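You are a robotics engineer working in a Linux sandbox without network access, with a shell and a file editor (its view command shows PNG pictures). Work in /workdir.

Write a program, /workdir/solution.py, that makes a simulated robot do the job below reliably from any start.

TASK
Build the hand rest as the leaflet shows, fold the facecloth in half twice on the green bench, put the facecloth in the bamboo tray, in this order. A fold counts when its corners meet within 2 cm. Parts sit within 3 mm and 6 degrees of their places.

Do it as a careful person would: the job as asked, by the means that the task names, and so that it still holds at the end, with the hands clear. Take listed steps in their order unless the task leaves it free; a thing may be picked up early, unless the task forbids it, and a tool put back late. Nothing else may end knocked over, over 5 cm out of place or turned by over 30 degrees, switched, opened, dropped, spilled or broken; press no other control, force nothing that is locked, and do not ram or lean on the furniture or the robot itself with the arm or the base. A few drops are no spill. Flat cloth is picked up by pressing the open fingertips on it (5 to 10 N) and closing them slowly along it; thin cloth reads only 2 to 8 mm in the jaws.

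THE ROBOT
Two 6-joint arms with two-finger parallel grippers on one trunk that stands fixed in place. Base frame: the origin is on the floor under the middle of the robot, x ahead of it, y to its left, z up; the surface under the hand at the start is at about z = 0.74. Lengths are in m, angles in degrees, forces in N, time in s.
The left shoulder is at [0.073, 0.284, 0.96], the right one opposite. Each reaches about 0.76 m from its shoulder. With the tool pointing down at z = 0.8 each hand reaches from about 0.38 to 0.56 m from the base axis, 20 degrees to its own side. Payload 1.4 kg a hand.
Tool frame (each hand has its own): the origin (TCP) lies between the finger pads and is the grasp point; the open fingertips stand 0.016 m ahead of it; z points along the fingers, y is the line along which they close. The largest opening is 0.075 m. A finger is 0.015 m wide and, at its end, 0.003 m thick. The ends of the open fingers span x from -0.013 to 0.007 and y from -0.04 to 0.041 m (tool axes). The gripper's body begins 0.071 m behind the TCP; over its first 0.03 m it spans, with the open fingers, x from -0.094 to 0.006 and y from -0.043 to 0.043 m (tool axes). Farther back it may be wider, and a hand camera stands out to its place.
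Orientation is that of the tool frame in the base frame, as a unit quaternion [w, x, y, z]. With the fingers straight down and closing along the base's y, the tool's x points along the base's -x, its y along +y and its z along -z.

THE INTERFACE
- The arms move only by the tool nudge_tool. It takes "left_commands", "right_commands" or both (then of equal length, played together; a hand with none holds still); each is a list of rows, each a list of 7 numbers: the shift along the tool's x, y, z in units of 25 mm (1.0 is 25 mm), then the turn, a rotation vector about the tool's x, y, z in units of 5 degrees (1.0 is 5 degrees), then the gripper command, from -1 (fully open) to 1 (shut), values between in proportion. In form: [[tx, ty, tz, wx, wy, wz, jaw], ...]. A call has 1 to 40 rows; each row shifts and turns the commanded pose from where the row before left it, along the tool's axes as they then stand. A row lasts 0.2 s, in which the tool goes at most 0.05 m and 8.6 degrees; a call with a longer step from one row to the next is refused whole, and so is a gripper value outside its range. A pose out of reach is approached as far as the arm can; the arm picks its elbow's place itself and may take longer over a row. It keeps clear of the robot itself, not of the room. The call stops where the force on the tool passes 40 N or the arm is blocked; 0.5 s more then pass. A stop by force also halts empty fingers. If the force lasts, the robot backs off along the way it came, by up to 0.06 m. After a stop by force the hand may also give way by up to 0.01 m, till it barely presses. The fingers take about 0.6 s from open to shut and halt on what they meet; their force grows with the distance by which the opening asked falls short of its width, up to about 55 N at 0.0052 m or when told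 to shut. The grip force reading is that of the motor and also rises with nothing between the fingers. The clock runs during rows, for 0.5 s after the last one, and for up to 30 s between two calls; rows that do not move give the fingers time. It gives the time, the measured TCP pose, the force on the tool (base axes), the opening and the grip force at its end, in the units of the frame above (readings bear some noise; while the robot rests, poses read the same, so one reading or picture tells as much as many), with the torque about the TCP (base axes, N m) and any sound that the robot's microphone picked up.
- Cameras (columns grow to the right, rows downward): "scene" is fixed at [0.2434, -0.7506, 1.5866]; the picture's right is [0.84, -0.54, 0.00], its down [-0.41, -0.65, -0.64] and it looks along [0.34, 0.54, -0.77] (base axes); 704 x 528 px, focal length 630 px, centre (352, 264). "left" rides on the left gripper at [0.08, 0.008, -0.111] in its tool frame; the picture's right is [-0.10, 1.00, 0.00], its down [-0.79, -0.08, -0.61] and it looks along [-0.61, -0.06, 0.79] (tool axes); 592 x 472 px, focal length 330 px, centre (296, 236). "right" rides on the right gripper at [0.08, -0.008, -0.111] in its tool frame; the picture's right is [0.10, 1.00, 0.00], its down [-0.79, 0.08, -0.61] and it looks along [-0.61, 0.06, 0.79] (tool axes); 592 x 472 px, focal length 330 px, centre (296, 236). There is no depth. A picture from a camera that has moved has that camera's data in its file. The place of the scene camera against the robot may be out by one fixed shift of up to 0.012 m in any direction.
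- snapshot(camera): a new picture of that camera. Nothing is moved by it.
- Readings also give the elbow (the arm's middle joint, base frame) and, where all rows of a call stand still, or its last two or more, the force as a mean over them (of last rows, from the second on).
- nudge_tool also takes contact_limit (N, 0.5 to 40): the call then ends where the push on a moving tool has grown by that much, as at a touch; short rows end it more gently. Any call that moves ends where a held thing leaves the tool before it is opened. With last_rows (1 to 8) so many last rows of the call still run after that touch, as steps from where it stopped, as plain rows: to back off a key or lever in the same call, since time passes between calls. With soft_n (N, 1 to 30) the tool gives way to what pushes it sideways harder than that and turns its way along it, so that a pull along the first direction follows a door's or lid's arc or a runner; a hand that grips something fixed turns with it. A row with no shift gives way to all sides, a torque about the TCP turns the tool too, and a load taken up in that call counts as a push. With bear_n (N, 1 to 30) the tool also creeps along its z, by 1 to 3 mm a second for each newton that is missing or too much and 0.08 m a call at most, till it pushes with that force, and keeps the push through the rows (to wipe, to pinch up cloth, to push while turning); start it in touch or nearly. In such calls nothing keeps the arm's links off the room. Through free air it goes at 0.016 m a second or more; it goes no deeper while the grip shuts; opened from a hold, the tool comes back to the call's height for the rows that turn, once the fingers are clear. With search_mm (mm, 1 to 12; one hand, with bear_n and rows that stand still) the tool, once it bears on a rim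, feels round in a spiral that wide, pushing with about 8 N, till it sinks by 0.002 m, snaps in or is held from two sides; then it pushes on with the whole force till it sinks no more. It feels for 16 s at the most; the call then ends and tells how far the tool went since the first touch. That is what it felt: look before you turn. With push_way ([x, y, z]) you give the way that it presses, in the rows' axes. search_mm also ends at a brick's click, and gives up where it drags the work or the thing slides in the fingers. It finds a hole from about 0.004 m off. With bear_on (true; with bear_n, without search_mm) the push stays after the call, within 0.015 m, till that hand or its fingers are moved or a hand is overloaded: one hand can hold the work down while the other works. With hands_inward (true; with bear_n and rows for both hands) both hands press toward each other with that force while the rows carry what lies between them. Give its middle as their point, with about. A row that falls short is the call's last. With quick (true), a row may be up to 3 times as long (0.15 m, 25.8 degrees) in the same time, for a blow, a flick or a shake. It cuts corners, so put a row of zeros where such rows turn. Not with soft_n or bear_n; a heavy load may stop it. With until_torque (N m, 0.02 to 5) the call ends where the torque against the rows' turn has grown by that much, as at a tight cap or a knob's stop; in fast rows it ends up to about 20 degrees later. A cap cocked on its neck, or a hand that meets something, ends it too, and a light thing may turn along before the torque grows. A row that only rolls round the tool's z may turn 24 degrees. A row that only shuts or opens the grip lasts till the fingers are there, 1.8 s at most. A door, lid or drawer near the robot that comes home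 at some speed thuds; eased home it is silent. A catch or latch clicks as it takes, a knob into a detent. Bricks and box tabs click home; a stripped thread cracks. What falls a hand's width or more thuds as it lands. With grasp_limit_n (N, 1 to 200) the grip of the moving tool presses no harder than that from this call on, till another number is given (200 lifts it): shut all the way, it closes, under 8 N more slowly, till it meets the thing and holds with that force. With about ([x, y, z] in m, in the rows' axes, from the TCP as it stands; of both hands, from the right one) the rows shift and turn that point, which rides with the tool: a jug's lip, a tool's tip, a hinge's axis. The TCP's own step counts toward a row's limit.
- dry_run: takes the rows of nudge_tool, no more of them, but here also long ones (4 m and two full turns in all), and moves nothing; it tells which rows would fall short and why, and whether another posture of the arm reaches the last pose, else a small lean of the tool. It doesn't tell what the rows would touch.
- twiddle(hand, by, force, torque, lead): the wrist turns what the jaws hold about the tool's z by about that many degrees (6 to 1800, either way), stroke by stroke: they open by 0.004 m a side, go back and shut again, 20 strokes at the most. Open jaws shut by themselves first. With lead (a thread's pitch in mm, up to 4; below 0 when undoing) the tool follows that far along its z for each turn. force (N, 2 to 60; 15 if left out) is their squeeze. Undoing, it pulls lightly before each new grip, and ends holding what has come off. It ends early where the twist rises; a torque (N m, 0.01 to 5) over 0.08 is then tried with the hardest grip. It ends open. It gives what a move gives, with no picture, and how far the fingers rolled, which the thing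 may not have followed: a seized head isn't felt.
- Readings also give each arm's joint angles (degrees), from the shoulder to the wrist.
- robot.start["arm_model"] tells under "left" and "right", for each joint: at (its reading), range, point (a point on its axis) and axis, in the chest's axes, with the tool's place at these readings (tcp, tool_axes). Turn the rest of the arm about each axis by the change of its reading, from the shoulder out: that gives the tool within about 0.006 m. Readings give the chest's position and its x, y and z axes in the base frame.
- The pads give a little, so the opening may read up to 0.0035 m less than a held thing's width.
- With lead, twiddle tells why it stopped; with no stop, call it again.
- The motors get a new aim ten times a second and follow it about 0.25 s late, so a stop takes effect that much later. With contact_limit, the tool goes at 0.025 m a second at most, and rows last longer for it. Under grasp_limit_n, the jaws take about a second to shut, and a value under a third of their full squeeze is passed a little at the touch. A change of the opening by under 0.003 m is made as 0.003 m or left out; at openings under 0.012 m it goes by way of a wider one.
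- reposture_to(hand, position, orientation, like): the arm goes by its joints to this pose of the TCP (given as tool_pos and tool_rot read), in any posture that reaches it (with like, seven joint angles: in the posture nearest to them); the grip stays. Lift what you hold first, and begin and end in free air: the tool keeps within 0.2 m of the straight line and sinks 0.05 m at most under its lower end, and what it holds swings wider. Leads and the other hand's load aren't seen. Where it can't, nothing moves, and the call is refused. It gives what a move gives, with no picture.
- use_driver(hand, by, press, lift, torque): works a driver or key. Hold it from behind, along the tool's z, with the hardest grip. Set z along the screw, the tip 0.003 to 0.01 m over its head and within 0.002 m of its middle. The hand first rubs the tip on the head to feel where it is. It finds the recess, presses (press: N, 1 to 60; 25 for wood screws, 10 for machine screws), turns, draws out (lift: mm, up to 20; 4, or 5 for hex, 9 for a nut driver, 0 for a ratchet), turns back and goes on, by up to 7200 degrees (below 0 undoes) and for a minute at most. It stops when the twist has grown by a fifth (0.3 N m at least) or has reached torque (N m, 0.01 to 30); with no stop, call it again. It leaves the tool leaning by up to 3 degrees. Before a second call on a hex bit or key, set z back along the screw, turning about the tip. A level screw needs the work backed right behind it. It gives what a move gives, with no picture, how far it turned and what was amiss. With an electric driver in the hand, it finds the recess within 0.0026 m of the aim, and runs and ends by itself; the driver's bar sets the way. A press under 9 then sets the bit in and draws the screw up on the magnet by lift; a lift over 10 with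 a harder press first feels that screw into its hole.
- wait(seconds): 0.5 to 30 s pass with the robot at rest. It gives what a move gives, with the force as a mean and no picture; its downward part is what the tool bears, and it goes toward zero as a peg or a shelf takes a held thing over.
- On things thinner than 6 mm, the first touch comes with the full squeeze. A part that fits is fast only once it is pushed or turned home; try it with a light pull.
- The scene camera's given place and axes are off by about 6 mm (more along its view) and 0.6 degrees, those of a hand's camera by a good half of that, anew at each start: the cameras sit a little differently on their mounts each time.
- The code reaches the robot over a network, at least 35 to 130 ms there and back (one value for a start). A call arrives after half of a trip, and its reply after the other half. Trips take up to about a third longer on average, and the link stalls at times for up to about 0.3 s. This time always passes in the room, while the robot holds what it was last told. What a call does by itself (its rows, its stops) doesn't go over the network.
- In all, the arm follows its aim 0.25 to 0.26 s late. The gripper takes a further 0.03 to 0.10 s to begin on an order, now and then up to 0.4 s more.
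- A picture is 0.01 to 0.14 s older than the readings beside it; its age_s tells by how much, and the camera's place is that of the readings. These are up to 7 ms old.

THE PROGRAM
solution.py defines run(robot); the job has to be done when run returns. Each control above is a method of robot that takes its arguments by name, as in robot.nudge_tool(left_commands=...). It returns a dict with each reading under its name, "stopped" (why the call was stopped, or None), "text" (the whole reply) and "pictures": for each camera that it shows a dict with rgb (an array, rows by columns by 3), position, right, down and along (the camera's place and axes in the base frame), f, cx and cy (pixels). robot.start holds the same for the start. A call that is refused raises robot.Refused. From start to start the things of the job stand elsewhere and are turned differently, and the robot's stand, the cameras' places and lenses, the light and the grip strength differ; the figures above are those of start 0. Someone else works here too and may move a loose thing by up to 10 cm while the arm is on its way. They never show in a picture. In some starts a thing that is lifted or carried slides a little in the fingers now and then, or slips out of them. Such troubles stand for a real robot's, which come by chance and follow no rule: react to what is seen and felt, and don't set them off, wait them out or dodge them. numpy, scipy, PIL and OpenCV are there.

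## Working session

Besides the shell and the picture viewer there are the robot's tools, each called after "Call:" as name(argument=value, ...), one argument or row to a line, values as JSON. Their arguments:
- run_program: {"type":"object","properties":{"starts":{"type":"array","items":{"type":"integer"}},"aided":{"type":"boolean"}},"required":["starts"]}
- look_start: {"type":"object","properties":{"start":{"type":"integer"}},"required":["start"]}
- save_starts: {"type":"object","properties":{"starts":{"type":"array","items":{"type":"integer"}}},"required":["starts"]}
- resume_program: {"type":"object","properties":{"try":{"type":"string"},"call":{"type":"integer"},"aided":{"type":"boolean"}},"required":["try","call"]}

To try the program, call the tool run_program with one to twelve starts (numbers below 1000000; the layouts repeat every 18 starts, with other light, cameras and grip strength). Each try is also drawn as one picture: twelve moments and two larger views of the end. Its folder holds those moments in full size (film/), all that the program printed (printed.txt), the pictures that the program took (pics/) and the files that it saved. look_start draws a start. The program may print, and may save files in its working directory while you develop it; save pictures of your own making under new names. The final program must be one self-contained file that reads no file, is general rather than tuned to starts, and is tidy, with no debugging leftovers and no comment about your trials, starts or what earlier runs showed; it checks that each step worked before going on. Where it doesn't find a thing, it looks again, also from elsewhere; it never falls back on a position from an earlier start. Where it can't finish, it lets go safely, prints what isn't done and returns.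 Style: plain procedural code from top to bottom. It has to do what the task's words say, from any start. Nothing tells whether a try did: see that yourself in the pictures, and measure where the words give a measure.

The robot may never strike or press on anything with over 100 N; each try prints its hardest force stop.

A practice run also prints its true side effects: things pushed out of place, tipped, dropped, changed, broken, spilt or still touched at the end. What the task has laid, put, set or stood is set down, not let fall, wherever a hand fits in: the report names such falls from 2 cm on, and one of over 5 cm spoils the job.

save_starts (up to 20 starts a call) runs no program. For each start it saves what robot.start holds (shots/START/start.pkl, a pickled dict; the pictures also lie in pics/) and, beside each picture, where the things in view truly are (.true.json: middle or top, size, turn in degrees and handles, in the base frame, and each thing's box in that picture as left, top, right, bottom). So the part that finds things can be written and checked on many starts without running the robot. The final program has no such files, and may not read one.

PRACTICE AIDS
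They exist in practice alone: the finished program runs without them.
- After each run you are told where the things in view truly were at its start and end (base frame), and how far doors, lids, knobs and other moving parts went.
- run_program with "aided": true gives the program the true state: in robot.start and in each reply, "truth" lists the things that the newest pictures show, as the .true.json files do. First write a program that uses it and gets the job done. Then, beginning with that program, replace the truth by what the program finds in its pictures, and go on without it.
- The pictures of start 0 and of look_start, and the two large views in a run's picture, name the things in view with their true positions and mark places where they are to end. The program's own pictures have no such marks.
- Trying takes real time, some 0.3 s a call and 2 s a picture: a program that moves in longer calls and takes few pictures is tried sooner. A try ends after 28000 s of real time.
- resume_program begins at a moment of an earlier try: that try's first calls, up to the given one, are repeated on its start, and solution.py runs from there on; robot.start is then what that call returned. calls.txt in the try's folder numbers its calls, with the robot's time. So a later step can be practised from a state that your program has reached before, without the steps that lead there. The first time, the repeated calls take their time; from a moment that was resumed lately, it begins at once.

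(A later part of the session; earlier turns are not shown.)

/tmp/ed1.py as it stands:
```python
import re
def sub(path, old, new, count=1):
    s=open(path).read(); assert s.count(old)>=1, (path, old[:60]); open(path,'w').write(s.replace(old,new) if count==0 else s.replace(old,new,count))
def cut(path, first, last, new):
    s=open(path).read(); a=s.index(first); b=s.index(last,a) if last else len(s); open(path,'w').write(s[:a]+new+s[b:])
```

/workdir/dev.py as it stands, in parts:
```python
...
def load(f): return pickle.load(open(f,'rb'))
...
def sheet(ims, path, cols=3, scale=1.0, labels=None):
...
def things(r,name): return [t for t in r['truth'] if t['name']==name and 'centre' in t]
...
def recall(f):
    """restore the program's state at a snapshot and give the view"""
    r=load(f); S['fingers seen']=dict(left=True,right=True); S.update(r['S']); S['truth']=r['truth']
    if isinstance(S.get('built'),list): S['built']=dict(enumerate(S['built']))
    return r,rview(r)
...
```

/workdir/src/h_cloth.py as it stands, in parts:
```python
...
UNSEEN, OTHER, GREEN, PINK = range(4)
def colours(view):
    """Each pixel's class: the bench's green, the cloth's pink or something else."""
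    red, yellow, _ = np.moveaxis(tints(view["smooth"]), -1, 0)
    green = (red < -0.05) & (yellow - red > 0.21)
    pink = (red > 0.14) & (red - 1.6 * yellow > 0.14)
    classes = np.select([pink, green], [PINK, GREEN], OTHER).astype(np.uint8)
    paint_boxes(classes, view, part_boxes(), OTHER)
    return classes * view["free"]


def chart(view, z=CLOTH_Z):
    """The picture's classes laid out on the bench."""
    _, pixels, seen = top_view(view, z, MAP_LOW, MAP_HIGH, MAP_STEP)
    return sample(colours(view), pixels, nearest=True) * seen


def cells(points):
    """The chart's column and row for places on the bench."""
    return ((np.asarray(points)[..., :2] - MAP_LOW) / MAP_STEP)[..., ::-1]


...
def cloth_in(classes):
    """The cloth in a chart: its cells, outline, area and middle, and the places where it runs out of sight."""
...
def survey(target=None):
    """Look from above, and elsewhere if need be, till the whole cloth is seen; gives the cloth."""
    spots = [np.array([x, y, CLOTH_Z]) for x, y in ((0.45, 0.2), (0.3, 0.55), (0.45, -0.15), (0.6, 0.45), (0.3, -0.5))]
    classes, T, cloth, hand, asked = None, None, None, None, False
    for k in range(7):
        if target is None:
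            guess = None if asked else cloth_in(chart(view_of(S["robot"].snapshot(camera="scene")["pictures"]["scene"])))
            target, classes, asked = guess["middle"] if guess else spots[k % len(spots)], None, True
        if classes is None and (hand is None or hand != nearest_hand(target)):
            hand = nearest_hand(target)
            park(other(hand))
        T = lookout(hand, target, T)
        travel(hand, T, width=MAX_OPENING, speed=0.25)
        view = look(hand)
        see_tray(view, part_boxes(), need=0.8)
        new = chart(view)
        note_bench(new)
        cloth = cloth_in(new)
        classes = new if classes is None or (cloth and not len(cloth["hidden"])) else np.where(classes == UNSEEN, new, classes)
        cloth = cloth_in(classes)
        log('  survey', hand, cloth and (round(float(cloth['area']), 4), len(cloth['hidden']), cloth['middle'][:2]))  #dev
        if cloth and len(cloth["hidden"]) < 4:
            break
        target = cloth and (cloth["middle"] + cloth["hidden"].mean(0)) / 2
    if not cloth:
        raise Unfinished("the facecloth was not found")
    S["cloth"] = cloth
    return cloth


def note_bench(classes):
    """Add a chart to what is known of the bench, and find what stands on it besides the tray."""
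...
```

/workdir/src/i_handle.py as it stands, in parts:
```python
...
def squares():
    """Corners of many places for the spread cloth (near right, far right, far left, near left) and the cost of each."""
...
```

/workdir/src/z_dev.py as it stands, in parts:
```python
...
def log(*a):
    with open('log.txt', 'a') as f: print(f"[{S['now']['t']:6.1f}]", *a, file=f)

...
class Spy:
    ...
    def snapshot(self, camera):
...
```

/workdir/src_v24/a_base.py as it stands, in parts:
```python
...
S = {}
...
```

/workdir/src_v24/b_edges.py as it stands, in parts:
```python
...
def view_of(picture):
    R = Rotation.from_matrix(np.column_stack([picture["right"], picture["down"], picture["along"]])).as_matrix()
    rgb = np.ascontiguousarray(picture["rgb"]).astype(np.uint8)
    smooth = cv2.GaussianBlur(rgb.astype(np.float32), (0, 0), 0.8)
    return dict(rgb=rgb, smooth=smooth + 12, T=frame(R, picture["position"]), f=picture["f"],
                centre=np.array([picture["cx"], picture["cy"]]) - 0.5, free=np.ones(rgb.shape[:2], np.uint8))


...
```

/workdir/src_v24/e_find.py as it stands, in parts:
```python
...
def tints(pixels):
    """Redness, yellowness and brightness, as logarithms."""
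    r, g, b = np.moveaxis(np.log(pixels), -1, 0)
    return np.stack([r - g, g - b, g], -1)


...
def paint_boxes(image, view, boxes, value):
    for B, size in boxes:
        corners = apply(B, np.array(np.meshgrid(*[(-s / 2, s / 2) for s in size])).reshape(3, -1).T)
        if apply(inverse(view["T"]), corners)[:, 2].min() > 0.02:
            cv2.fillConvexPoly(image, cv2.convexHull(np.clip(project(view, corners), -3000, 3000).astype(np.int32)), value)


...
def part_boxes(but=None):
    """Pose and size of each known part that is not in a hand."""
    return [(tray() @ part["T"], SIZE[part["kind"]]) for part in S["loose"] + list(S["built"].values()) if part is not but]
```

```bash
cd /workdir; cat > /tmp/e40.py <<'E'
exec(open('/tmp/ed1.py').read())
c='/workdir/src/h_cloth.py'
cut(c,'    green = (red < -0.05)','    classes = np.select','''    full = view["smooth"] > 258
    green = (red < -0.05) & (yellow - red > np.where(full[..., 1], 0.05, 0.21))
    pink = (red > 0.14) & (red - 1.6 * yellow > 0.14) | full[..., 0] & (red > 0.035) & (yellow < -0.02)
''')
sub(c,'''        note_bench(new)
''','''        note_bench(new)
        if np.median(view["rgb"].max(2)[view["free"] > 0]) > 240:
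            note_bench(scene_chart())
''')
sub(c,'''cloth_in(chart(view_of(S["robot"].snapshot(camera="scene")["pictures"]["scene"])))''','cloth_in(scene_chart())')
sub(c,'''def cells(points):''','''def scene_chart():
    """A chart by the fixed camera, of which only the bench and the cloth count, since the arms hide much from it."""
    classes = chart(view_of(S["robot"].snapshot(camera="scene")["pictures"]["scene"]))
    return classes * (classes > OTHER)


def cells(points):''')
E
python3 /tmp/e40.py; rm -f pics/a.png; cat > exp/n6.py <<'E'
exec(open('/workdir/dev.py').read())
pal=np.array([[0,0,0],[128,128,128],[0,160,0],[255,0,200]],np.uint8); ims=[]; B=0; n=0
for f in sorted(glob.glob('/workdir/runs/039_start113/snap_*')):
    if not any(t in f for t in ('survey','state','meet','locate')): continue
    r,v=recall(f); S['bench']=B; new=chart(v)
    if r['cam']=='scene': new=new*(new>OTHER)
    note_bench(new); B=S['bench']
    c=cloth_in(new)
    if r['cam']!='scene' and 'survey' in f and c and things(r,'facecloth'):
        print('%d:%d/%d'%(r['now']['t'],1000*np.sqrt(c['area']),298*np.sqrt(things(r,'facecloth')[0]['lies_open'])),end=' '); n+=1
        if n in (2,4,8,11): ims+=[cv2.resize(pal[colours(v)],(500,400)),pal[B][::-1,::-1][:,100:].copy()]; ims[-1][(S['distance']==0)[::-1,::-1][:,100:]]=[255,255,0]
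    if r['cam']=='scene' and len(ims)==8: ims.append(cv2.resize(v['rgb'],(500,400))); print('cost',squares()[1].min())
    if len(ims)>8: break
sheet(ims,'/workdir/pics/a.png',3,0.8)
E
python3 exp/n6.py
```

```text
28:178/208 36:197/208 62:189/226 69:211/226 100:249/254 108:241/254 134:256/268 141:248/268 171:253/281 178:254/281 205:260/276 cost 48.97334014259336
```

View /workdir/pics/a.png

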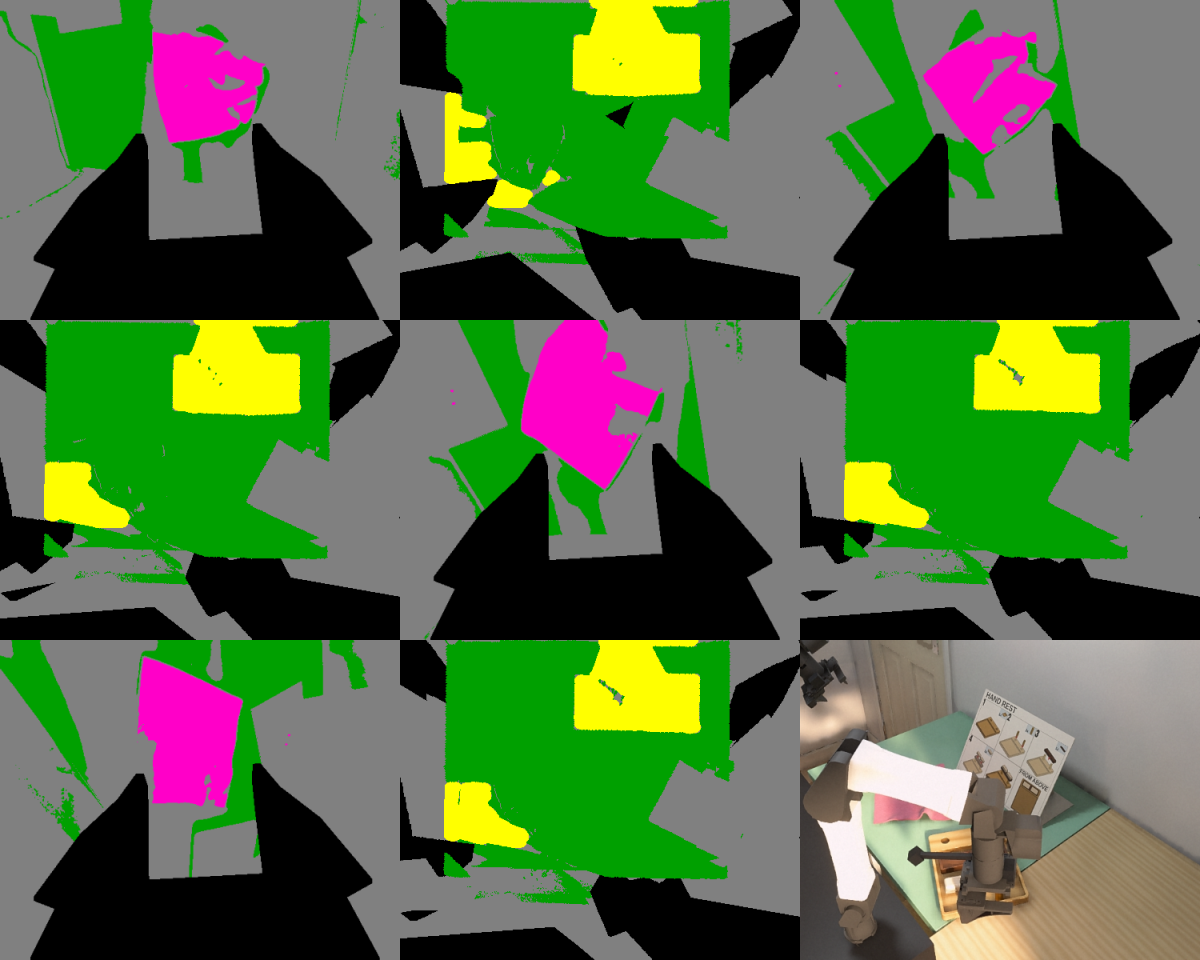

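```bash
cd /workdir; cat > exp/n7.py <<'E'
exec(open('/workdir/dev.py').read())
def mk(a,b):
    def colours(view):
        red, yellow, _ = np.moveaxis(tints(view["smooth"]), -1, 0); full = view["smooth"] > 258
        green = (red < -0.05) & (yellow - red > np.where(full[..., 1], 0.05, 0.21))
        pink = (red > 0.14) & (red - 1.6 * yellow > 0.14) | full[..., 0] & (red > a) & (red - 1.6*yellow > b)
        classes = np.select([pink, green], [PINK, GREEN], OTHER).astype(np.uint8)
        paint_boxes(classes, view, part_boxes(), OTHER)
        return classes * view["free"]
    return colours
for s in ('039_start113','039_start108','039_start121','038_start91','039_start116','039_start118'):
    V=[]
    for f in sorted(glob.glob(f'/workdir/runs/{s}/snap_*survey*')):
        r=load(f)
        if r['cam']!='scene' and things(r,'facecloth') and things(r,'facecloth')[0]['lies_open']>0.8 and len(V)<12:
            r,v=recall(f); V.append((v,things(r,'facecloth')[0]['lies_open']))
    for a,b in ((9,9),(0.035,0.05),(0.02,0.02),(0.012,0.005)):
        colours=mk(a,b); e=[]
        for v,o in V:
            c=cloth_in(chart(v))
            if c and len(c['hidden'])<12: e.append(1000*np.sqrt(c['area'])-298*np.sqrt(o))
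        print(s,a,np.round(e).astype(int).tolist())
E
python3 exp/n7.py
```

```text
039_start113 9 [-49, -39, -29, -50, -28, -54, -27]
039_start113 0.035 [-15, -18, -21]
039_start113 0.02 [-13, -16, -20]
039_start113 0.012 [-12, -19]
039_start108 9 [-5]
039_start108 0.035 [-5]
039_start108 0.02 [-5]
039_start108 0.012 [-5]
039_start121 9 [-1, -1, -1]
039_start121 0.035 [-1, -1, -1]
039_start121 0.02 [-1, -1, -1]
039_start121 0.012 [-1, -1, -1]
038_start91 9 []
038_start91 0.035 []
038_start91 0.02 []
038_start91 0.012 []
039_start116 9 []
039_start116 0.035 []
039_start116 0.02 []
039_start116 0.012 []
039_start118 9 []
039_start118 0.035 []
039_start118 0.02 []
039_start118 0.012 []
```

```bash
cd /workdir; cat > exp/n8.py <<'E'
# first fold: marks, misses, hang tilt, result
import re,glob,sys,numpy as np
for d in sorted(sum([glob.glob(f'/workdir/runs/{r}_start*') for r in sys.argv[1].split(',')],[])):
    L=open(d+'/log.txt').read().splitlines(); cur=None
    for l in L:
        w=l[9:].split()
        if not w: continue
        if w[0]=='strip': cur=dict(m=[],s=l[9:].split(']')[0][7:])
        if cur is None: continue
        C=lambda: np.array(eval(re.search(r'(\[\[.*\]\])',l)[1]),float)
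        if w[:2]==['TRUTH','hang']:
            H=C(); near=np.argsort(H[:,0]); o=[*sorted(near[:2],key=lambda i:H[i,2]),*sorted(near[2:],key=lambda i:H[i,2])]; H=H[o]; cur['o']=o
            cur['hang']='top%3d low%3d dx%3d%4d'%(H[3,2]-H[1,2],H[2,2]-H[0,2],H[0,0]-H[1,0],H[2,0]-H[3,0]); cur['m']=[]
        if w[:2]==['TRUTH','laid'] and 'o' in cur: E=C()[cur['o']]; v=E[2]-E[0]; cur['yaw']=np.degrees(np.arctan2(v[1],v[0]))-5*int(cur['s'].split()[-1])
        if w[0]=='marks': cur['m'].append(eval(l[l.index('marks')+6:]))
        if w[0]=='miss': cur['miss']=eval(l[l.index('miss')+5:])
        if w[:2]==['TRUTH','folded']:
            if 'miss' in cur:
                E=C()[cur['o']]; v=E[2]-E[0]; a=np.arctan2(v[1],v[0]); M=np.array([[np.cos(a),-np.sin(a)],[np.sin(a),np.cos(a)]]); f=lambda p:'   --  --' if p is None else '%5d%4d'%tuple(p)
                tot=np.sum([m[-1][0] or [0,0] for m in cur['m']],0)
                print(d[-11:].replace('_start','/')[-6:].ljust(6),cur['hang'],'yaw%3d |L'%cur['yaw'],f(cur['m'][0][0][0]),'R',f(tot),'|miss%3d%3d%3d |%3d%3d%3d'%(*cur['miss'][0][0],*cur['miss'][1][0]),'| %.1f %.1f'%(1000*cur['miss'][0][1],1000*cur['miss'][1][1]),'|F%3d%4d N%3d%4d'%(*((E[3]-E[2])[:2]@M),*((E[1]-E[0])[:2]@M)))
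            cur=None
E
python3 exp/n8.py 036,037,038,039
```

```text
036/54 top 28 low -4 dx-12   1 yaw -2 |L    --  -- R    -1  50 |miss  5  0  2 | -5 -2 -1 | 2.1 3.3 |F 10  50 N 13   7
036/56 top  5 low  5 dx-14  -1 yaw -1 |L    -8 -13 R     1  13 |miss  4  0  1 | -5 -1  1 | 2.3 2.3 |F 10   1 N 13 -11
036/57 top  3 low -1 dx-24   0 yaw -2 |L    -4 -21 R    -8   0 |miss  3  2  2 |  0  2  3 | 2.4 3.1 |F 12   3 N 12 -13
036/58 top  6 low  5 dx -3  14 yaw  2 |L     1  -3 R     9  -1 |miss  1  0  1 | -2 -1  0 | 2.3 2.3 |F 12   2 N 12  -2
036/59 top 24 low  2 dx-17   3 yaw -1 |L     4  -8 R     4  13 |miss 13  0  8 | -5 -1 -1 | 2.4 2.5 |F  6  -3 N 17 -26
036/60 top 20 low 25 dx  0  36 yaw  2 |L    11   0 R     6 -16 |miss  4  1  3 | -4  0  0 | 2.3 2.6 |F  8   3 N 16  -4
036/62 top 17 low-14 dx-29  -1 yaw -3 |L    --  -- R   -16  27 |miss  6  0  2 | -7  0 -2 | 2.5 2.7 |F 15  19 N 18 -16
036/66 top -2 low 36 dx 13  38 yaw  9 |L    --  -- R    45   2 |miss 14  3  1 |-13 -3 -3 | 4.1 3.2 |F  2  26 N  8  39
036/68 top-10 low 21 dx  5  38 yaw  4 |L     9  16 R    11 -26 |miss  5  4  0 | -3 -1  2 | 2.6 2.5 |F 13   7 N 20 -17
036/70 top 13 low  4 dx-13  13 yaw  0 |L    -8 -10 R     4   3 |miss 14 -2 13 | -6 -4  0 | 2.3 3.4 |F 10   2 N  9  -4
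037/72 top 10 low 10 dx  4  25 yaw -1 |L     1   0 R     3   7 |miss  4  0  3 | -3 -2  1 | 2.2 2.2 |F 15   5 N 19  -6
037/74 top 11 low 28 dx 15  15 yaw  2 |L    --  -- R    20 -10 |miss 14  2  7 |-13 -3 -1 | 4.6 1.9 |F  2 -38 N 12  -2
037/75 top  7 low  5 dx  4  18 yaw -1 |L     1  -8 R     8  -2 |miss  5  1  2 | -2 -1  2 | 2.4 2.2 |F 17   6 N 17  -7
037/77 top  2 low  2 dx-12  16 yaw  0 |L     6  -3 R    -3   3 |miss 21  0 14 |-12 -3 -2 | 2.4 2.4 |F 12   4 N 20  -9
037/78 top 20 low -4 dx-28  -2 yaw -2 |L    --  -- R   -14  17 |miss  4  0  1 | -5 -3 -4 | 2.4 3.2 |F  9   1 N 11 -16
037/79 top 19 low -9 dx-24  -9 yaw -7 |L    --  -- R   -15  40 |miss  2  0  1 | -4  0  0 | 3.2 3.8 |F 23  27 N 30 -21
037/80 top 25 low -5 dx-21   7 yaw -2 |L    -8 -17 R   -10   7 |miss  7  0  2 | -8  0 -1 | 2.3 2.6 |F  8  -1 N 14 -17
037/81 top -4 low -3 dx -8  15 yaw -1 |L    -4 -14 R     3   9 |miss  4  0  3 | -3 -1  2 | 2.6 2.4 |F  9   2 N 11 -12
037/82 top  5 low  0 dx-11   8 yaw -1 |L    --  -- R    -1   5 |miss  8  1  2 | -5  0  0 | 2.4 2.4 |F 18   9 N 20  -9
037/84 top  8 low  5 dx -3  15 yaw -1 |L     1 -23 R     0  13 |miss  2  1  2 | -7 -3 -5 | 2.4 2.4 |F 18   3 N 17 -13
037/85 top  9 low 19 dx 13  24 yaw  0 |L    -1 -10 R    -1  -7 |miss  3  0  3 | -1 -1  1 | 2.9 3.2 |F  4   1 N  7  -3
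037/86 top  4 low 38 dx 28  49 yaw  5 |L    14  21 R    33  -2 |miss  2  0  1 | -2  0  2 | 3.5 2.9 |F  7 -28 N 15 -17
38/101 top 16 low 29 dx 18  49 yaw  5 |L    21  31 R    38   7 |miss 18  2 13 | -7  0 -2 | 2.3 2.9 |F 17  14 N 18  -6
38/101 top -6 low 30 dx 16  23 yaw 14 |L    --  -- R    53  22 |miss 20  2 19 |-12 -1 -1 | 3.2 2.3 |F  7 -35 N  9 -18
38/103 top  3 low -7 dx-14   0 yaw  0 |L   -24 -21 R    18  14 |miss  2  0  1 | -2  0  1 | 3.5 2.6 |F  8   4 N  4  -3
38/105 top  6 low 40 dx 21  46 yaw  9 |L    --  -- R    70  12 |miss  4  0 -2 | -3 -1 -2 | 3.8 2.7 |F 18  53 N 13  54
38/106 top -8 low 21 dx  8  31 yaw  4 |L    --  -- R    38   5 |miss  3  1 -5 | -6  0  0 | 4.6 2.6 |F 13  31 N 12  32
038/90 top 38 low 21 dx -3  23 yaw  1 |L    --  -- R    -6  42 |miss  3  0  2 | -5 -3  0 | 3.6 3.8 |F  3  31 N 10   4
038/90 top 13 low 13 dx -7  34 yaw  2 |L     1  -5 R     0  -4 |miss  5  0  2 | -2  0  3 | 2.9 3.6 |F 10   7 N 15  -2
038/91 top 17 low 52 dx 40  55 yaw  5 |L    36  24 R    19 -34 |miss  3  0  1 | -2  0  0 | 2.5 2.5 |F  5  20 N 17   0
038/92 top  6 low 10 dx-19  19 yaw  2 |L    -8  11 R    11 -11 |miss 12  3  0 |-13 -3 -1 | 2.7 2.5 |F  4   1 N  7  -3
038/92 top 27 low 19 dx -4  30 yaw  4 |L    --  -- R    20  12 |miss  7  2  4 | -9  0 -1 | 2.5 2.5 |F 26 -25 N 30 -47
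038/93 top -4 low 45 dx 36  48 yaw  7 |L    --  -- R    51  15 |miss  6  3  9 | -2  0  4 | 2.7 2.5 |F -2  -3 N 11  -8
038/93 top 12 low-19 dx-15   7 yaw -6 |L   -21  -9 R   -20  17 |miss  3  0  3 | -4 -1  0 | 2.5 3.5 |F  9   3 N 15 -23
038/94 top  8 low  6 dx -3  13 yaw  3 |L     2  10 R     5   5 |miss  2  0  0 | -3 -1 -1 | 2.4 2.4 |F 13   3 N 13  -2
038/94 top 19 low  4 dx -6  25 yaw  2 |L    --  -- R     5  40 |miss  5  0  1 | -6 -2 -3 | 2.4 4.5 |F  5  -5 N 11 -13
038/96 top  4 low  5 dx-12  26 yaw -1 |L    -1   1 R     5   2 |miss  2 -1  1 | -4  0  0 | 2.4 2.4 |F  4   8 N 14  -4
038/96 top 20 low 31 dx 32  58 yaw  6 |L    21  29 R    19 -34 |miss  0  0  0 | -2 -1 -1 | 2.9 2.6 |F 15   4 N 14   4
038/97 top 19 low 30 dx 19  39 yaw  3 |L    --  -- R    25   2 |miss  5  0  5 | -6  2  4 | 2.5 2.5 |F 11   0 N 10  -9
038/97 top  3 low 15 dx -2  26 yaw  0 |L     1   9 R     3   2 |miss  5  2  1 | -5  0  1 | 3.1 2.8 |F 17   8 N 19 -12
038/99 top 13 low  1 dx 12   8 yaw -1 |L     0  -9 R     6   0 |miss  2  0  2 | -2  0  2 | 2.4 3.2 |F 14   6 N 15   0
038/99 top 16 low -7 dx-17  10 yaw -1 |L   -14  23 R   -10  25 |miss  5  0  3 | -3  0  3 | 2.4 3.5 |F  8   1 N 21 -23
39/120 top 16 low 22 dx 10  41 yaw  5 |L    --  -- R    28   5 |miss 21  3 17 |-15 -3 -2 | 2.4 2.4 |F 19 -28 N 28 -37
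39/120 top 29 low 68 dx 58  58 yaw 14 |L    --  -- R    83   0 |miss  3  3  7 | -6 -1 -1 | 4.3 2.4 |F -1 -28 N 14  48
39/120 top 24 low 32 dx  5  46 yaw  6 |L    --  -- R    38  20 |miss  4  4  2 | -7 -1 -1 | 2.4 3.0 |F 32 -19 N 43 -44
39/121 top 12 low 26 dx 19  42 yaw  4 |L     3   8 R    24  -4 |miss  3  0  1 | -3 -2  0 | 2.5 1.8 |F 12   1 N 14  -1
39/121 top  7 low 19 dx  8  32 yaw  5 |L     3  13 R    13 -18 |miss  8  3  4 | -6 -1  0 | 1.8 2.5 |F 14   0 N 12  -3
39/122 top  3 low 18 dx -6  32 yaw  2 |L    -3  26 R     5   7 |miss  0  5 -2 |  0  1  3 | 3.2 2.8 |F  5  -2 N 15 -12
39/122 top  2 low 13 dx -4  31 yaw -1 |L    -8 -15 R     9   6 |miss  4  0  6 | -2  0  2 | 2.4 3.0 |F  9   0 N 11  -7
39/122 top  0 low  9 dx-16  16 yaw -2 |L    -6 -15 R    -6   0 |miss 10  0 13 | -2  1  2 | 2.4 3.2 |F 14   3 N 16  -9
```

```bash
cd /workdir && wc -l src/*.py && cat build.sh && cat src/z_dev.py
```

```text
   247 src/a_base.py
   217 src/b_edges.py
    51 src/c_things.py
   124 src/d_calib.py
   177 src/e_find.py
   145 src/f_reach.py
   336 src/g_build.py
   152 src/h_cloth.py
   563 src/i_handle.py
   222 src/i_then_fold.py
    58 src/j_stow.py
   132 src/k_job.py
   124 src/z_dev.py
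  2548 total
#!/bin/bash
# usage: build.sh exp/file.py  -> solution.py = library + dev helpers + experiment
cd /workdir
cat src/[a-y]_*.py src/z_dev.py "$1" > solution.py && python3 -c "import ast;ast.parse(open('solution.py').read())"
python3 exp/undefined.py solution.py


# ---------------------------------------------------------------- dev only
import pickle, time, os
np.set_printoptions(precision=4, suppress=True, linewidth=200)
NAME = {'leg': 'brass leg', 'bridge': 'walnut bridge', 'cushion': 'wrist cushion'}

def truth(name, key='centre'):
    return [t for t in S.get('truth') or [] if t['name'] == NAME.get(name, name) and key in t]

def tframe(t): return frame(turn(UP, t['yaw']), t['centre'])

def log(*a):
    with open('log.txt', 'a') as f: print(f"[{S['now']['t']:6.1f}]", *a, file=f)

def slim(r): return {k: v for k, v in r.items() if k not in ('pictures', 'truth', 'arm_model')}

class Spy:
    def __init__(self, robot):
        self.r = robot; self.Refused = robot.Refused; self.start = robot.start; self.n = 0
        if 'arm_model' not in self.start:
            self.start = dict(self.start, arm_model=pickle.load(open('/workdir/shots/0/start.pkl', 'rb'))['arm_model'])
    def snapshot(self, camera):
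        r = self.r.snapshot(camera=camera); self.n += 1
        if 'truth' in r: S['truth'] = r['truth']
        import inspect as _inspect
        tag = S.pop('tag', None) or [f.function for f in _inspect.stack(0)[1:] if f.function not in ('look', 'snap', '<listcomp>', '<dictcomp>')][0]
        keep = {k: S[k] for k in S if k not in ('robot', 'now', 'truth', 'arm', 'views')}
        p = dict(r['pictures'][camera]); p['rgb'] = np.asarray(p['rgb'], np.uint8)
        pickle.dump(dict(pic=p, cam=camera, tag=tag, truth=r.get('truth'), now=slim(S['now']), S=keep), open(f'snap_{self.n:03d}_{camera}_{tag}.pkl', 'wb'))
        return r
    def __getattr__(self, name):
        def call(**kw):
            r = getattr(self.r, name)(**kw)
            with open('calls.pkl', 'ab') as f: pickle.dump(dict(name=name, kw=kw, reply=slim(r), aim=dict(S['aim'])), f)
            return r
        return call

def snap(cam, tag=''):
    S['tag'] = tag
    return S['robot'].snapshot(camera=cam)['pictures'][cam]

def dev_begin(robot):
    spy = Spy(robot); begin(spy); S['truth'] = robot.start.get('truth')

def show(tag, hand):
    r = S['now']
    D = inverse(S['aim'][hand]) @ pose(hand)
    log(f"{tag:10s} {hand[0]} p={here(hand)[:3,3] if 'x' in S else pose(hand)[:3,3]} err={((pose(hand)[:3,3]-S['aim'][hand][:3,3])*1000).round(1)} rot={np.degrees(rotvec(D[:3,:3])).round(1)} F={r[hand+'_contact_force']} open={r[hand+'_opening']} ff={r[hand+'_finger_force']} stop={r['stopped']}")

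def mm(x): return (np.array(x) * [1000, 1000, 1000, 57.3, 57.3, 57.3][:len(x)]).round(1)

def in_tray(kind):
    t = truth('bamboo tray')
    if not t: return []
    T = tframe(t[0])
    return [(mm(apply(inverse(T), p['centre'])).tolist(), round(wrap(p['yaw'] - t[0]['yaw'], 180)), p.get('tilt')) for p in truth(kind)]

def off_truth(kind, T):
    t = truth('bamboo tray')
    if not t or not truth(kind): return ''
    mine = apply(inverse(tray()), T[:3, 3])
    return 'err ' + str(mm(min((mine - apply(inverse(tframe(t[0])), p['centre']) for p in truth(kind)), key=np.linalg.norm)))

def cloth():
    t = truth('facecloth')
    return t[0] if t else None

def cshow(tag, cam='scene'):
    if not S.get('truth'): return
    snap(cam, tag); c = cloth()
    if c:
        C = np.array(c['own_corners'])
        log('TRUTH', tag, 'open', c.get('lies_open'), 'top', c.get('top_z'), (C * 1000).round().astype(int).tolist(), 'sides', (np.linalg.norm(C - np.roll(C, -1, 0), axis=1) * 1000).round().astype(int).tolist(), {k: v for k, v in c.items() if k not in ('name', 'box', 'corners', 'centre', 'top_z', 'own_corners', 'lies_open')} or '')
    return c

def prepare(robot):
    dev_begin(robot); start_filter(S['robot'].start)
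    S.update(loose=[], glimpsed=[], mistaken=[], built={}, bamboo={}, bench=0, cloth=None, pulls=0)
    view = find_tray(S['robot'].start); note_parts(view); first = view['hand']
    note_bench(chart(view))
    park(first)
    meet_tray(other(first))
    return first

def log_cut(reply):
    import re
    why = re.findall(r'\(row \d+: ([^)]*)\)', reply['text'])[:1] or str(reply['stopped'])[:90]
    if 'force on the tool changed' not in str(why) and S.get('cut') != str(why)[:25] + str(int(reply['t'] / 8)):
        S['cut'] = str(why)[:25] + str(int(reply['t'] / 8)); log('  cut short:', why)

def revive(robot, folder, t=None):
    import glob
    dev_begin(robot)
    rs = [pickle.load(open(f, 'rb')) for f in sorted(glob.glob('/workdir/runs/' + folder + '/snap_*'))]
    r = [r for r in rs if r['now']['t'] <= S['now']['t'] + 0.3][-1]
    S.update(r['S']); S['truth'] = r['truth']

def vlog(*a):
    if S.get('verbose'): log(*a)

def next_params():
    L = open('/workdir/exp/queue.txt').read().splitlines()
    open('/workdir/exp/queue.txt', 'w').write('\n'.join(L[1:]))
    P = eval('dict(' + L[0] + ')'); revive(P.pop('robot', None) or S['pending'], P['src']); log('PARAMS', L[0])
    return P

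def box_log(c):
    log('BOX', mm(np.linalg.norm(box_of(c) - np.roll(box_of(c), 1, 0), axis=1)[:2]), round(c['area'], 4))

def dev_group():
    g = 'AB'[int(round(10 * (S['now']['left_joint angles'][0] + S['now']['right_joint angles'][1]))) % 2]
    log('GROUP', g)
    S['skip'] = True; S['trial'] = True; S['until'] = 760
    S['rng'] = np.random.default_rng(int(abs(S['now']['left_joint angles'][0] * 1000 + S['now']['right_contact_force'][0] * 77 + S['robot'].start['pictures']['scene']['rgb'].sum() % 1000)))
    S['skims'] = int(S['rng'].integers(2))
    S['cycles'] = g == 'A'

def dev_grips(options, left):
    if S.get('cycles') and S['cloth']['area'] > 0.92 * SIDE ** 2:
        r = S['rng']
        for hand in HANDS:
            options[hand] = dict(toward=left, grip=dict(GRIPS[1], deeper=round(r.uniform(-0.01, 0.002), 4), tilt=int(r.integers(0, 14)), draw=float(r.choice([0.3, 0.5]))))
    S['grips'] = {hand: options[hand].get('grip', GRIPS[1]) for hand in HANDS}
```

```bash
cd /workdir && cat src/i_then_fold.py
```

```text
# ---------------------------------------------------------------- folding

# The first fold has its frame (x ahead, y left) at the near right corner of the strip that it makes. Its path: how far to the left
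# and how high the held edge goes. ENDS: where the fingertips end, from the corners that they meet. The upper layer is laid
# a centimetre ahead of the lower one, which the longer way round the second crease then uses up.
LAY = ((0.005, 0.28), (0.055, 0.255), (0.098, 0.225), (0.155, 0.165), (0.2, 0.105), (0.155, 0.09), (0.105, 0.075))
ROLLS = dict(left=-20, right=30)
ENDS = dict(left=np.array([0.006, 0.012, 0.015]), right=np.array([0.029, 0.010, 0.015]))
# The second fold: the hands' height while they roll the crease on, the crease's radius, and how far from the far edge it is to stop.
# HIDDEN: how far to the right the strip's edge lies where the hand's camera loses it.
ROLLING, CREASE, HALF, HIDDEN = 0.066, 0.014, 0.153, 0.05


def box_of(cloth):
    """The corners of the least rectangle round the cloth, in order."""
    box = cv2.boxPoints(cv2.minAreaRect(cloth["outline"][:, :2].astype(np.float32))).astype(float)
    box = np.column_stack([box, np.full(4, CLOTH_Z)])
    return in_order(box if np.cross(box[1] - box[0], box[2] - box[1])[2] > 0 else box[::-1], 5)


def stops_of(F, out, z, width=SIDE - 2 * INSET):
    """Each hand's place and attitude in the first fold, with the held edge this far to the left and this high."""
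    return {hand: (apply(F, [(SIDE + side * width) / 2, out, z]), heading_of(F[:3, 0]), 0, ROLLS[hand]) for hand, (side, _) in SIDES.items()}


def plan_drag(F):
    """Cost and length of the best pull toward the robot for a strip that lies at F, so that its far end is within easy reach."""
    yaw, best = heading_of(F[:3, 0]), (np.inf, 0.0)
    for drag in np.arange(0, 0.151, 0.015):
        far = F @ frame(np.eye(3), [SIDE - drag, 0, 0])
        cost = 3200 * drag ** 2 + bother("right", apply(far, [-0.015, INSET, 0.02]), yaw + 90, 30)
        if cost < best[0]:
            cost += bother("right", apply(far, [0.02, INSET, 0.04]), yaw + 90, 30) + bother("right", far[:3, 3], yaw + 45, 0, 17)
            best = min(best, (cost + bother("left", apply(far, [-0.015, SIDE / 2 - INSET, 0.02]), yaw - 90, 35), drag))
    return best


def strip_cost(F):
    """How awkward it is to make the first fold at F, and then the second."""
    yaw = heading_of(F[:3, 0])
    cost = crowding(apply(F, [(a, b, 0) for a in np.linspace(0, SIDE, 5) for b in (0, 0.2)])) + 0.05 * (yaw - 5) ** 2
    for out, z in ((-0.015, 0.305), (0.195, 0.105), (0.0, 0.01)):
        stops = stops_of(F, out, z)
        cost += sum(bother(hand, *stop) for hand, stop in stops.items())
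        cost += 4000 * max(0, 0.015 - apart({hand: leaning(hand, *stop) for hand, stop in stops.items()}))
    cost += 2 * bother("left", apply(F, [-0.005, 0.13, -0.005]), yaw - 90, 35, 12) + 2 * bother("right", apply(F, [0, 0.01, -0.005]), yaw + 90, 30, -12)
    return cost + plan_drag(F)[0]


def strip_place():
    """The best frame for the first fold, found in steps of a centimetre and five degrees."""
    known = {}

    def place(x, y, yaw):
        return frame(turn(UP, 5 * yaw), [0.01 * x, 0.01 * y, CLOTH_Z])

    def cost(step):
        if step not in known:
            known[step] = strip_cost(place(*step)) + 25 * max(0, 30 - step[0])
        return known[step]
    best = min([(x, y, 1) for x in (30, 33) for y in (-2, 4, 10, 16)], key=cost)
    for _ in range(20):
        best = min([best] + [tuple(best + sign * np.array(d)) for sign in (1, -1) for d in ((1, 0, 0), (0, 1, 0), (0, 0, 1), (1, 1, 0), (0, 1, -1))], key=cost)
    log('strip', np.array(best), round(cost(best)), np.round(plan_drag(place(*best)), 3))  #dev
    return place(*best)


def hang(F, offs):
    """Lift the held edge till the cloth hangs free and swing it to where the first fold begins; gives the hands' distance, or None."""
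    starts = {hand: tips(here(hand)) - offs[hand] for hand in HANDS}
    line, width = heading_of(starts["left"] - starts["right"]), np.linalg.norm((starts["left"] - starts["right"])[:2])
    ends, paths = stops_of(F, -0.018, 0.305, width), {hand: [] for hand in HANDS}
    for s, t in ((0.02, 0), (0.1, 0), (0.25, 0), (0.6, 0), (0.9, 0), (1, 0.2), (1, 0.4), (1, 0.6), (1, 0.8), (1, 1)):
        p = starts["right"] + (ends["right"][0] - starts["right"]) * [t, t, s]
        across = way(line + t * wrap(heading_of(F[:3, 0]) - line))
        for hand, (_, heading, pitch, roll) in ends.items():
            paths[hand].append((p + offs[hand] + width * across * (hand == "left"), facing(hand) + t * wrap(heading - facing(hand)), pitch, t * roll))
    return width if carry(paths, 0.12) else None


def come_down(ends):
    """Bring the fingertips of both hands exactly to these places."""
    for _ in range(2):
        glide({hand: [shifted(S["aim"][hand], end - tips(here(hand)))] for hand, end in ends.items()}, 0.04)
    log('  miss', [(mm(ends[hand] - tips(here(hand))).tolist(), opening(hand)) for hand in ends])  #dev
    cshow('over'); snap('right', 'landing')  #dev


def land_first(F, offs):
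    """Bring the held corners down on the lower ones; False if these are not seen.
    Only the right hand sees its mark to the end; a mark that is not seen is taken to be as far off as the other."""
    ahead, left, stops = F[:3, 0], F[:3, 1], stops_of(F, 0, 0)
    marks = {hand: apply(F, [SIDE * (hand == "left"), 0.01, 0]) + offs[hand] for hand in HANDS}
    sighted = set()
    for back, z, hands, reach in ((0.03, 0.04, HANDS, 0.07), (0.009, 0.016, ["right"], 0.05), (0, 0, ["right"], 0.025)):
        seen = {hand: outermost(look(hand), marks[hand], unit(left - SIDES[hand][0] * ahead), reach, 0.004) for hand in hands}
        log('  marks', [(None if p is None else mm(p - marks[hand])[:2].tolist(), opening(hand)) for hand, p in seen.items()])  #dev
        seen = {hand: p for hand, p in seen.items() if p is not None}
        sighted |= set(seen)
        moved = next((p - marks[hand] for hand, p in seen.items()), 0)
        marks = {hand: seen.get(hand, mark + moved * (hand not in sighted)) for hand, mark in marks.items()}
        ends = {hand: mark + F[:3, :3] @ ENDS[hand] for hand, mark in marks.items()}
        if back and not carry({hand: [(end + back * left + z * UP, *stops[hand][1:])] for hand, end in ends.items()}, 0.07):
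            return False
    if "right" in sighted:
        come_down(ends)
    return "right" in sighted


def first_fold(cloth):
    """Hang the spread cloth by its near corners, swing it a quarter round, lay half of it out to the left and bring the rest back
    over it, so that a strip lies lengthwise ahead; gives where it then lies."""
    corners, F = in_order(four_corners(cloth)), strip_place()
    options = dict(toward=axes_of(corners)[1])
    offs = seize_pair(corners, (45, 45, 35), plan_pair(corners)[1], left=options, right=options)
    if not offs:
        return cloth["middle"]
    cshow('pinched')  #dev
    for _ in range(3):
        width = hang(F, offs)
        cshow('hang')  #dev
        rows = [stops_of(F, out, z, width or 0) for out, z in LAY]
        if not (width and carry({hand: [(stops[hand][0] + offs[hand], *stops[hand][1:]) for stops in rows] for hand in HANDS}, 0.09)):
            break
        cshow('laid')  #dev
        if land_first(F, offs):
            let_go(HANDS, -F[:3, 1])
            return apply(F, [SIDE / 2, SIDE / 4, 0])
        if not all(map(holds_cloth, HANDS)):
            break
    set_down(HANDS)
    return apply(F, [SIDE / 2, SIDE / 4, 0])


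def under(hand, heading):
    """A frame on the cloth beneath a hand's fingertips."""
    return frame(turn(UP, heading), tips(here(hand)) * [1, 1, 0] + CLOTH_Z * UP)


def see_crease(F):
    """How far the strip's far edge lies ahead of F and of the crease behind it, and its right edge; each None if it is not seen."""
    view = look("right")
    snap('left', 'crease')  #dev
    cloth, eye = cloth_in(chart(view)), apply(inverse(F), view["T"][:3, 3])
    far, rear = (cloth and border(cloth, F, *side) for side in ((0, -0.01, 0.06), (180, -0.08, 0.01)))
    side = cloth and border(cloth, F, -90, 0.03 - rear[0] if rear else -0.06, far[0] - 0.015 if far else 0.015)
    if not (far and rear):
        log('  nocrease', far, rear, side)  #dev
        return far and far[0], None, side
    slant = np.arctan2(eye[0] + rear[0], eye[2])
    length = far[0] + rear[0] - CREASE * (np.tan(slant) + 1 / np.cos(slant) - np.pi / 2)
    log('  crease z %d far %d/%d rear %d/%d D %d' % (1000 * (tips(here('right'))[2] - CLOTH_Z), 1000 * far[0], far[1], 1000 * rear[0], rear[1], 1000 * length), side and 'side %d/%d' % (1000 * side[0], side[1]), opening('left'), opening('right'))  #dev
    return far[0], length, side


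def land_second(heading, across, inset, attitudes):
    """Roll the crease on till it halves the strip, then lay the held end on the far one; False if the crease is not seen or the hold is lost.
    across: the way from the right hand to the left one; inset: how far from the right edge the right hand holds."""
    def step(F, ahead, left, z):
        ends = dict(right=apply(F, [ahead, left, z]), left=apply(F, across + [ahead, left, z]))
        lags = {hand: tips(S["aim"][hand]) - tips(pose(hand)) for hand in HANDS}
        return carry({hand: [(end + lags[hand], *attitudes[hand])] for hand, end in ends.items()}, 0.06) and ends

    def aside(side, at):
        return inset - side[0] + at * np.tan(np.radians(side[1])) if side else inset - HIDDEN
    for gain in (1.5, 2, 2, 2, 2):
        F = under("right", heading)
        far, length, side = see_crease(F)
        if length is None:
            if not step(F, 0.01, 0, ROLLING - 0.01):
                return False
            continue
        lacking = max(min(length - HALF, (far - 0.056) / gain), 0)
        if lacking < 0.003:
            break
        if not step(F, gain * lacking, aside(side, gain * lacking), ROLLING):
            return False
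    if length is None:
        return False
    left = aside(side, far)
    if not step(F, 2 * lacking + 0.018, left, 0.036):
        return False
    cshow('low')  #dev
    end, F = apply(F, [far, left, 0]), under("right", heading)
    side, end = see_crease(F)[2], apply(inverse(F), end)
    ends = step(F, end[0] - 0.024, np.clip(aside(side, end[0]), end[1] - 0.008, end[1] + 0.008) if side else end[1], 0.02)
    if ends:
        come_down(ends)
    return bool(ends)


def second_fold(cloth):
    """Pinch both layers at the strip's two near corners, draw it nearer and take them over onto the far ones; gives where it then lies."""
    corners = box_of(cloth)
    ahead, left = axes_of(corners)
    drag = plan_drag(frame(turn(UP, heading_of(ahead)), corners[0]))[1]
    beside = leaning("left", corners[3] + 0.01 * ahead - 0.03 * left, heading_of(-left), 35)
    offs = seize_pair(corners, (45, 45, 45), beside, right=dict(toward=left, leeway=0, grip=GRIPS[2]),
                      left=dict(toward=-left, leeway=0, grip=dict(GRIPS[2], least=0.001)))
    if not offs:
        return cloth["middle"]
    cshow('pinched')  #dev
    starts = {hand: under(hand, 0)[:3, 3] for hand in HANDS}
    held = cloth_in(chart(look("right")))
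    edge = held and border(held, under("right", heading_of(ahead)), -90, 0.035, 0.12)
    inset = np.clip(edge[0] - 0.05 * np.tan(np.radians(edge[1])), 0.005, 0.04) if edge else INSET
    attitudes = {hand: (heading_of(-side * left), np.degrees(np.arcsin(-side * here(hand)[:3, 2] @ left))) for hand, (side, _) in SIDES.items()}
    far = corners[1] + offs["right"] * [1, 1, 0] - max(drag - 0.03, 0) * ahead
    length = (far - starts["right"]) @ ahead
    lift = [(0, 0.04 + 0.3 * drag), (0, 0.055 + drag)] if drag else [(0.01, 0.025), (0.05, 0.06)]
    arc = lift + [(max(length - 0.19, 0), 0.075 + 0.35 * drag), (length - 0.15, 0.1), (length - 0.125, 0.095), (length - 0.105, ROLLING + 0.004)]
    across = np.array([(offs["left"] - offs["right"]) @ ahead, (starts["left"] - starts["right"]) @ left + 0.005, 0])
    log('  drag', drag, round(length, 3), mm(across), [round(a[1]) for a in attitudes.values()], 'inset', mm([inset]), edge)  #dev
    laid = carry({hand: [(starts[hand] + s * ahead + z * UP, *attitudes[hand]) for s, z in arc] for hand in HANDS}, 0.08)
    cshow('laid')  #dev
    if laid and land_second(heading_of(ahead), across, inset, attitudes):
        let_go(HANDS, ahead)
    else:
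        set_down(HANDS)
    return far - SIDE / 4 * (ahead - left)
```

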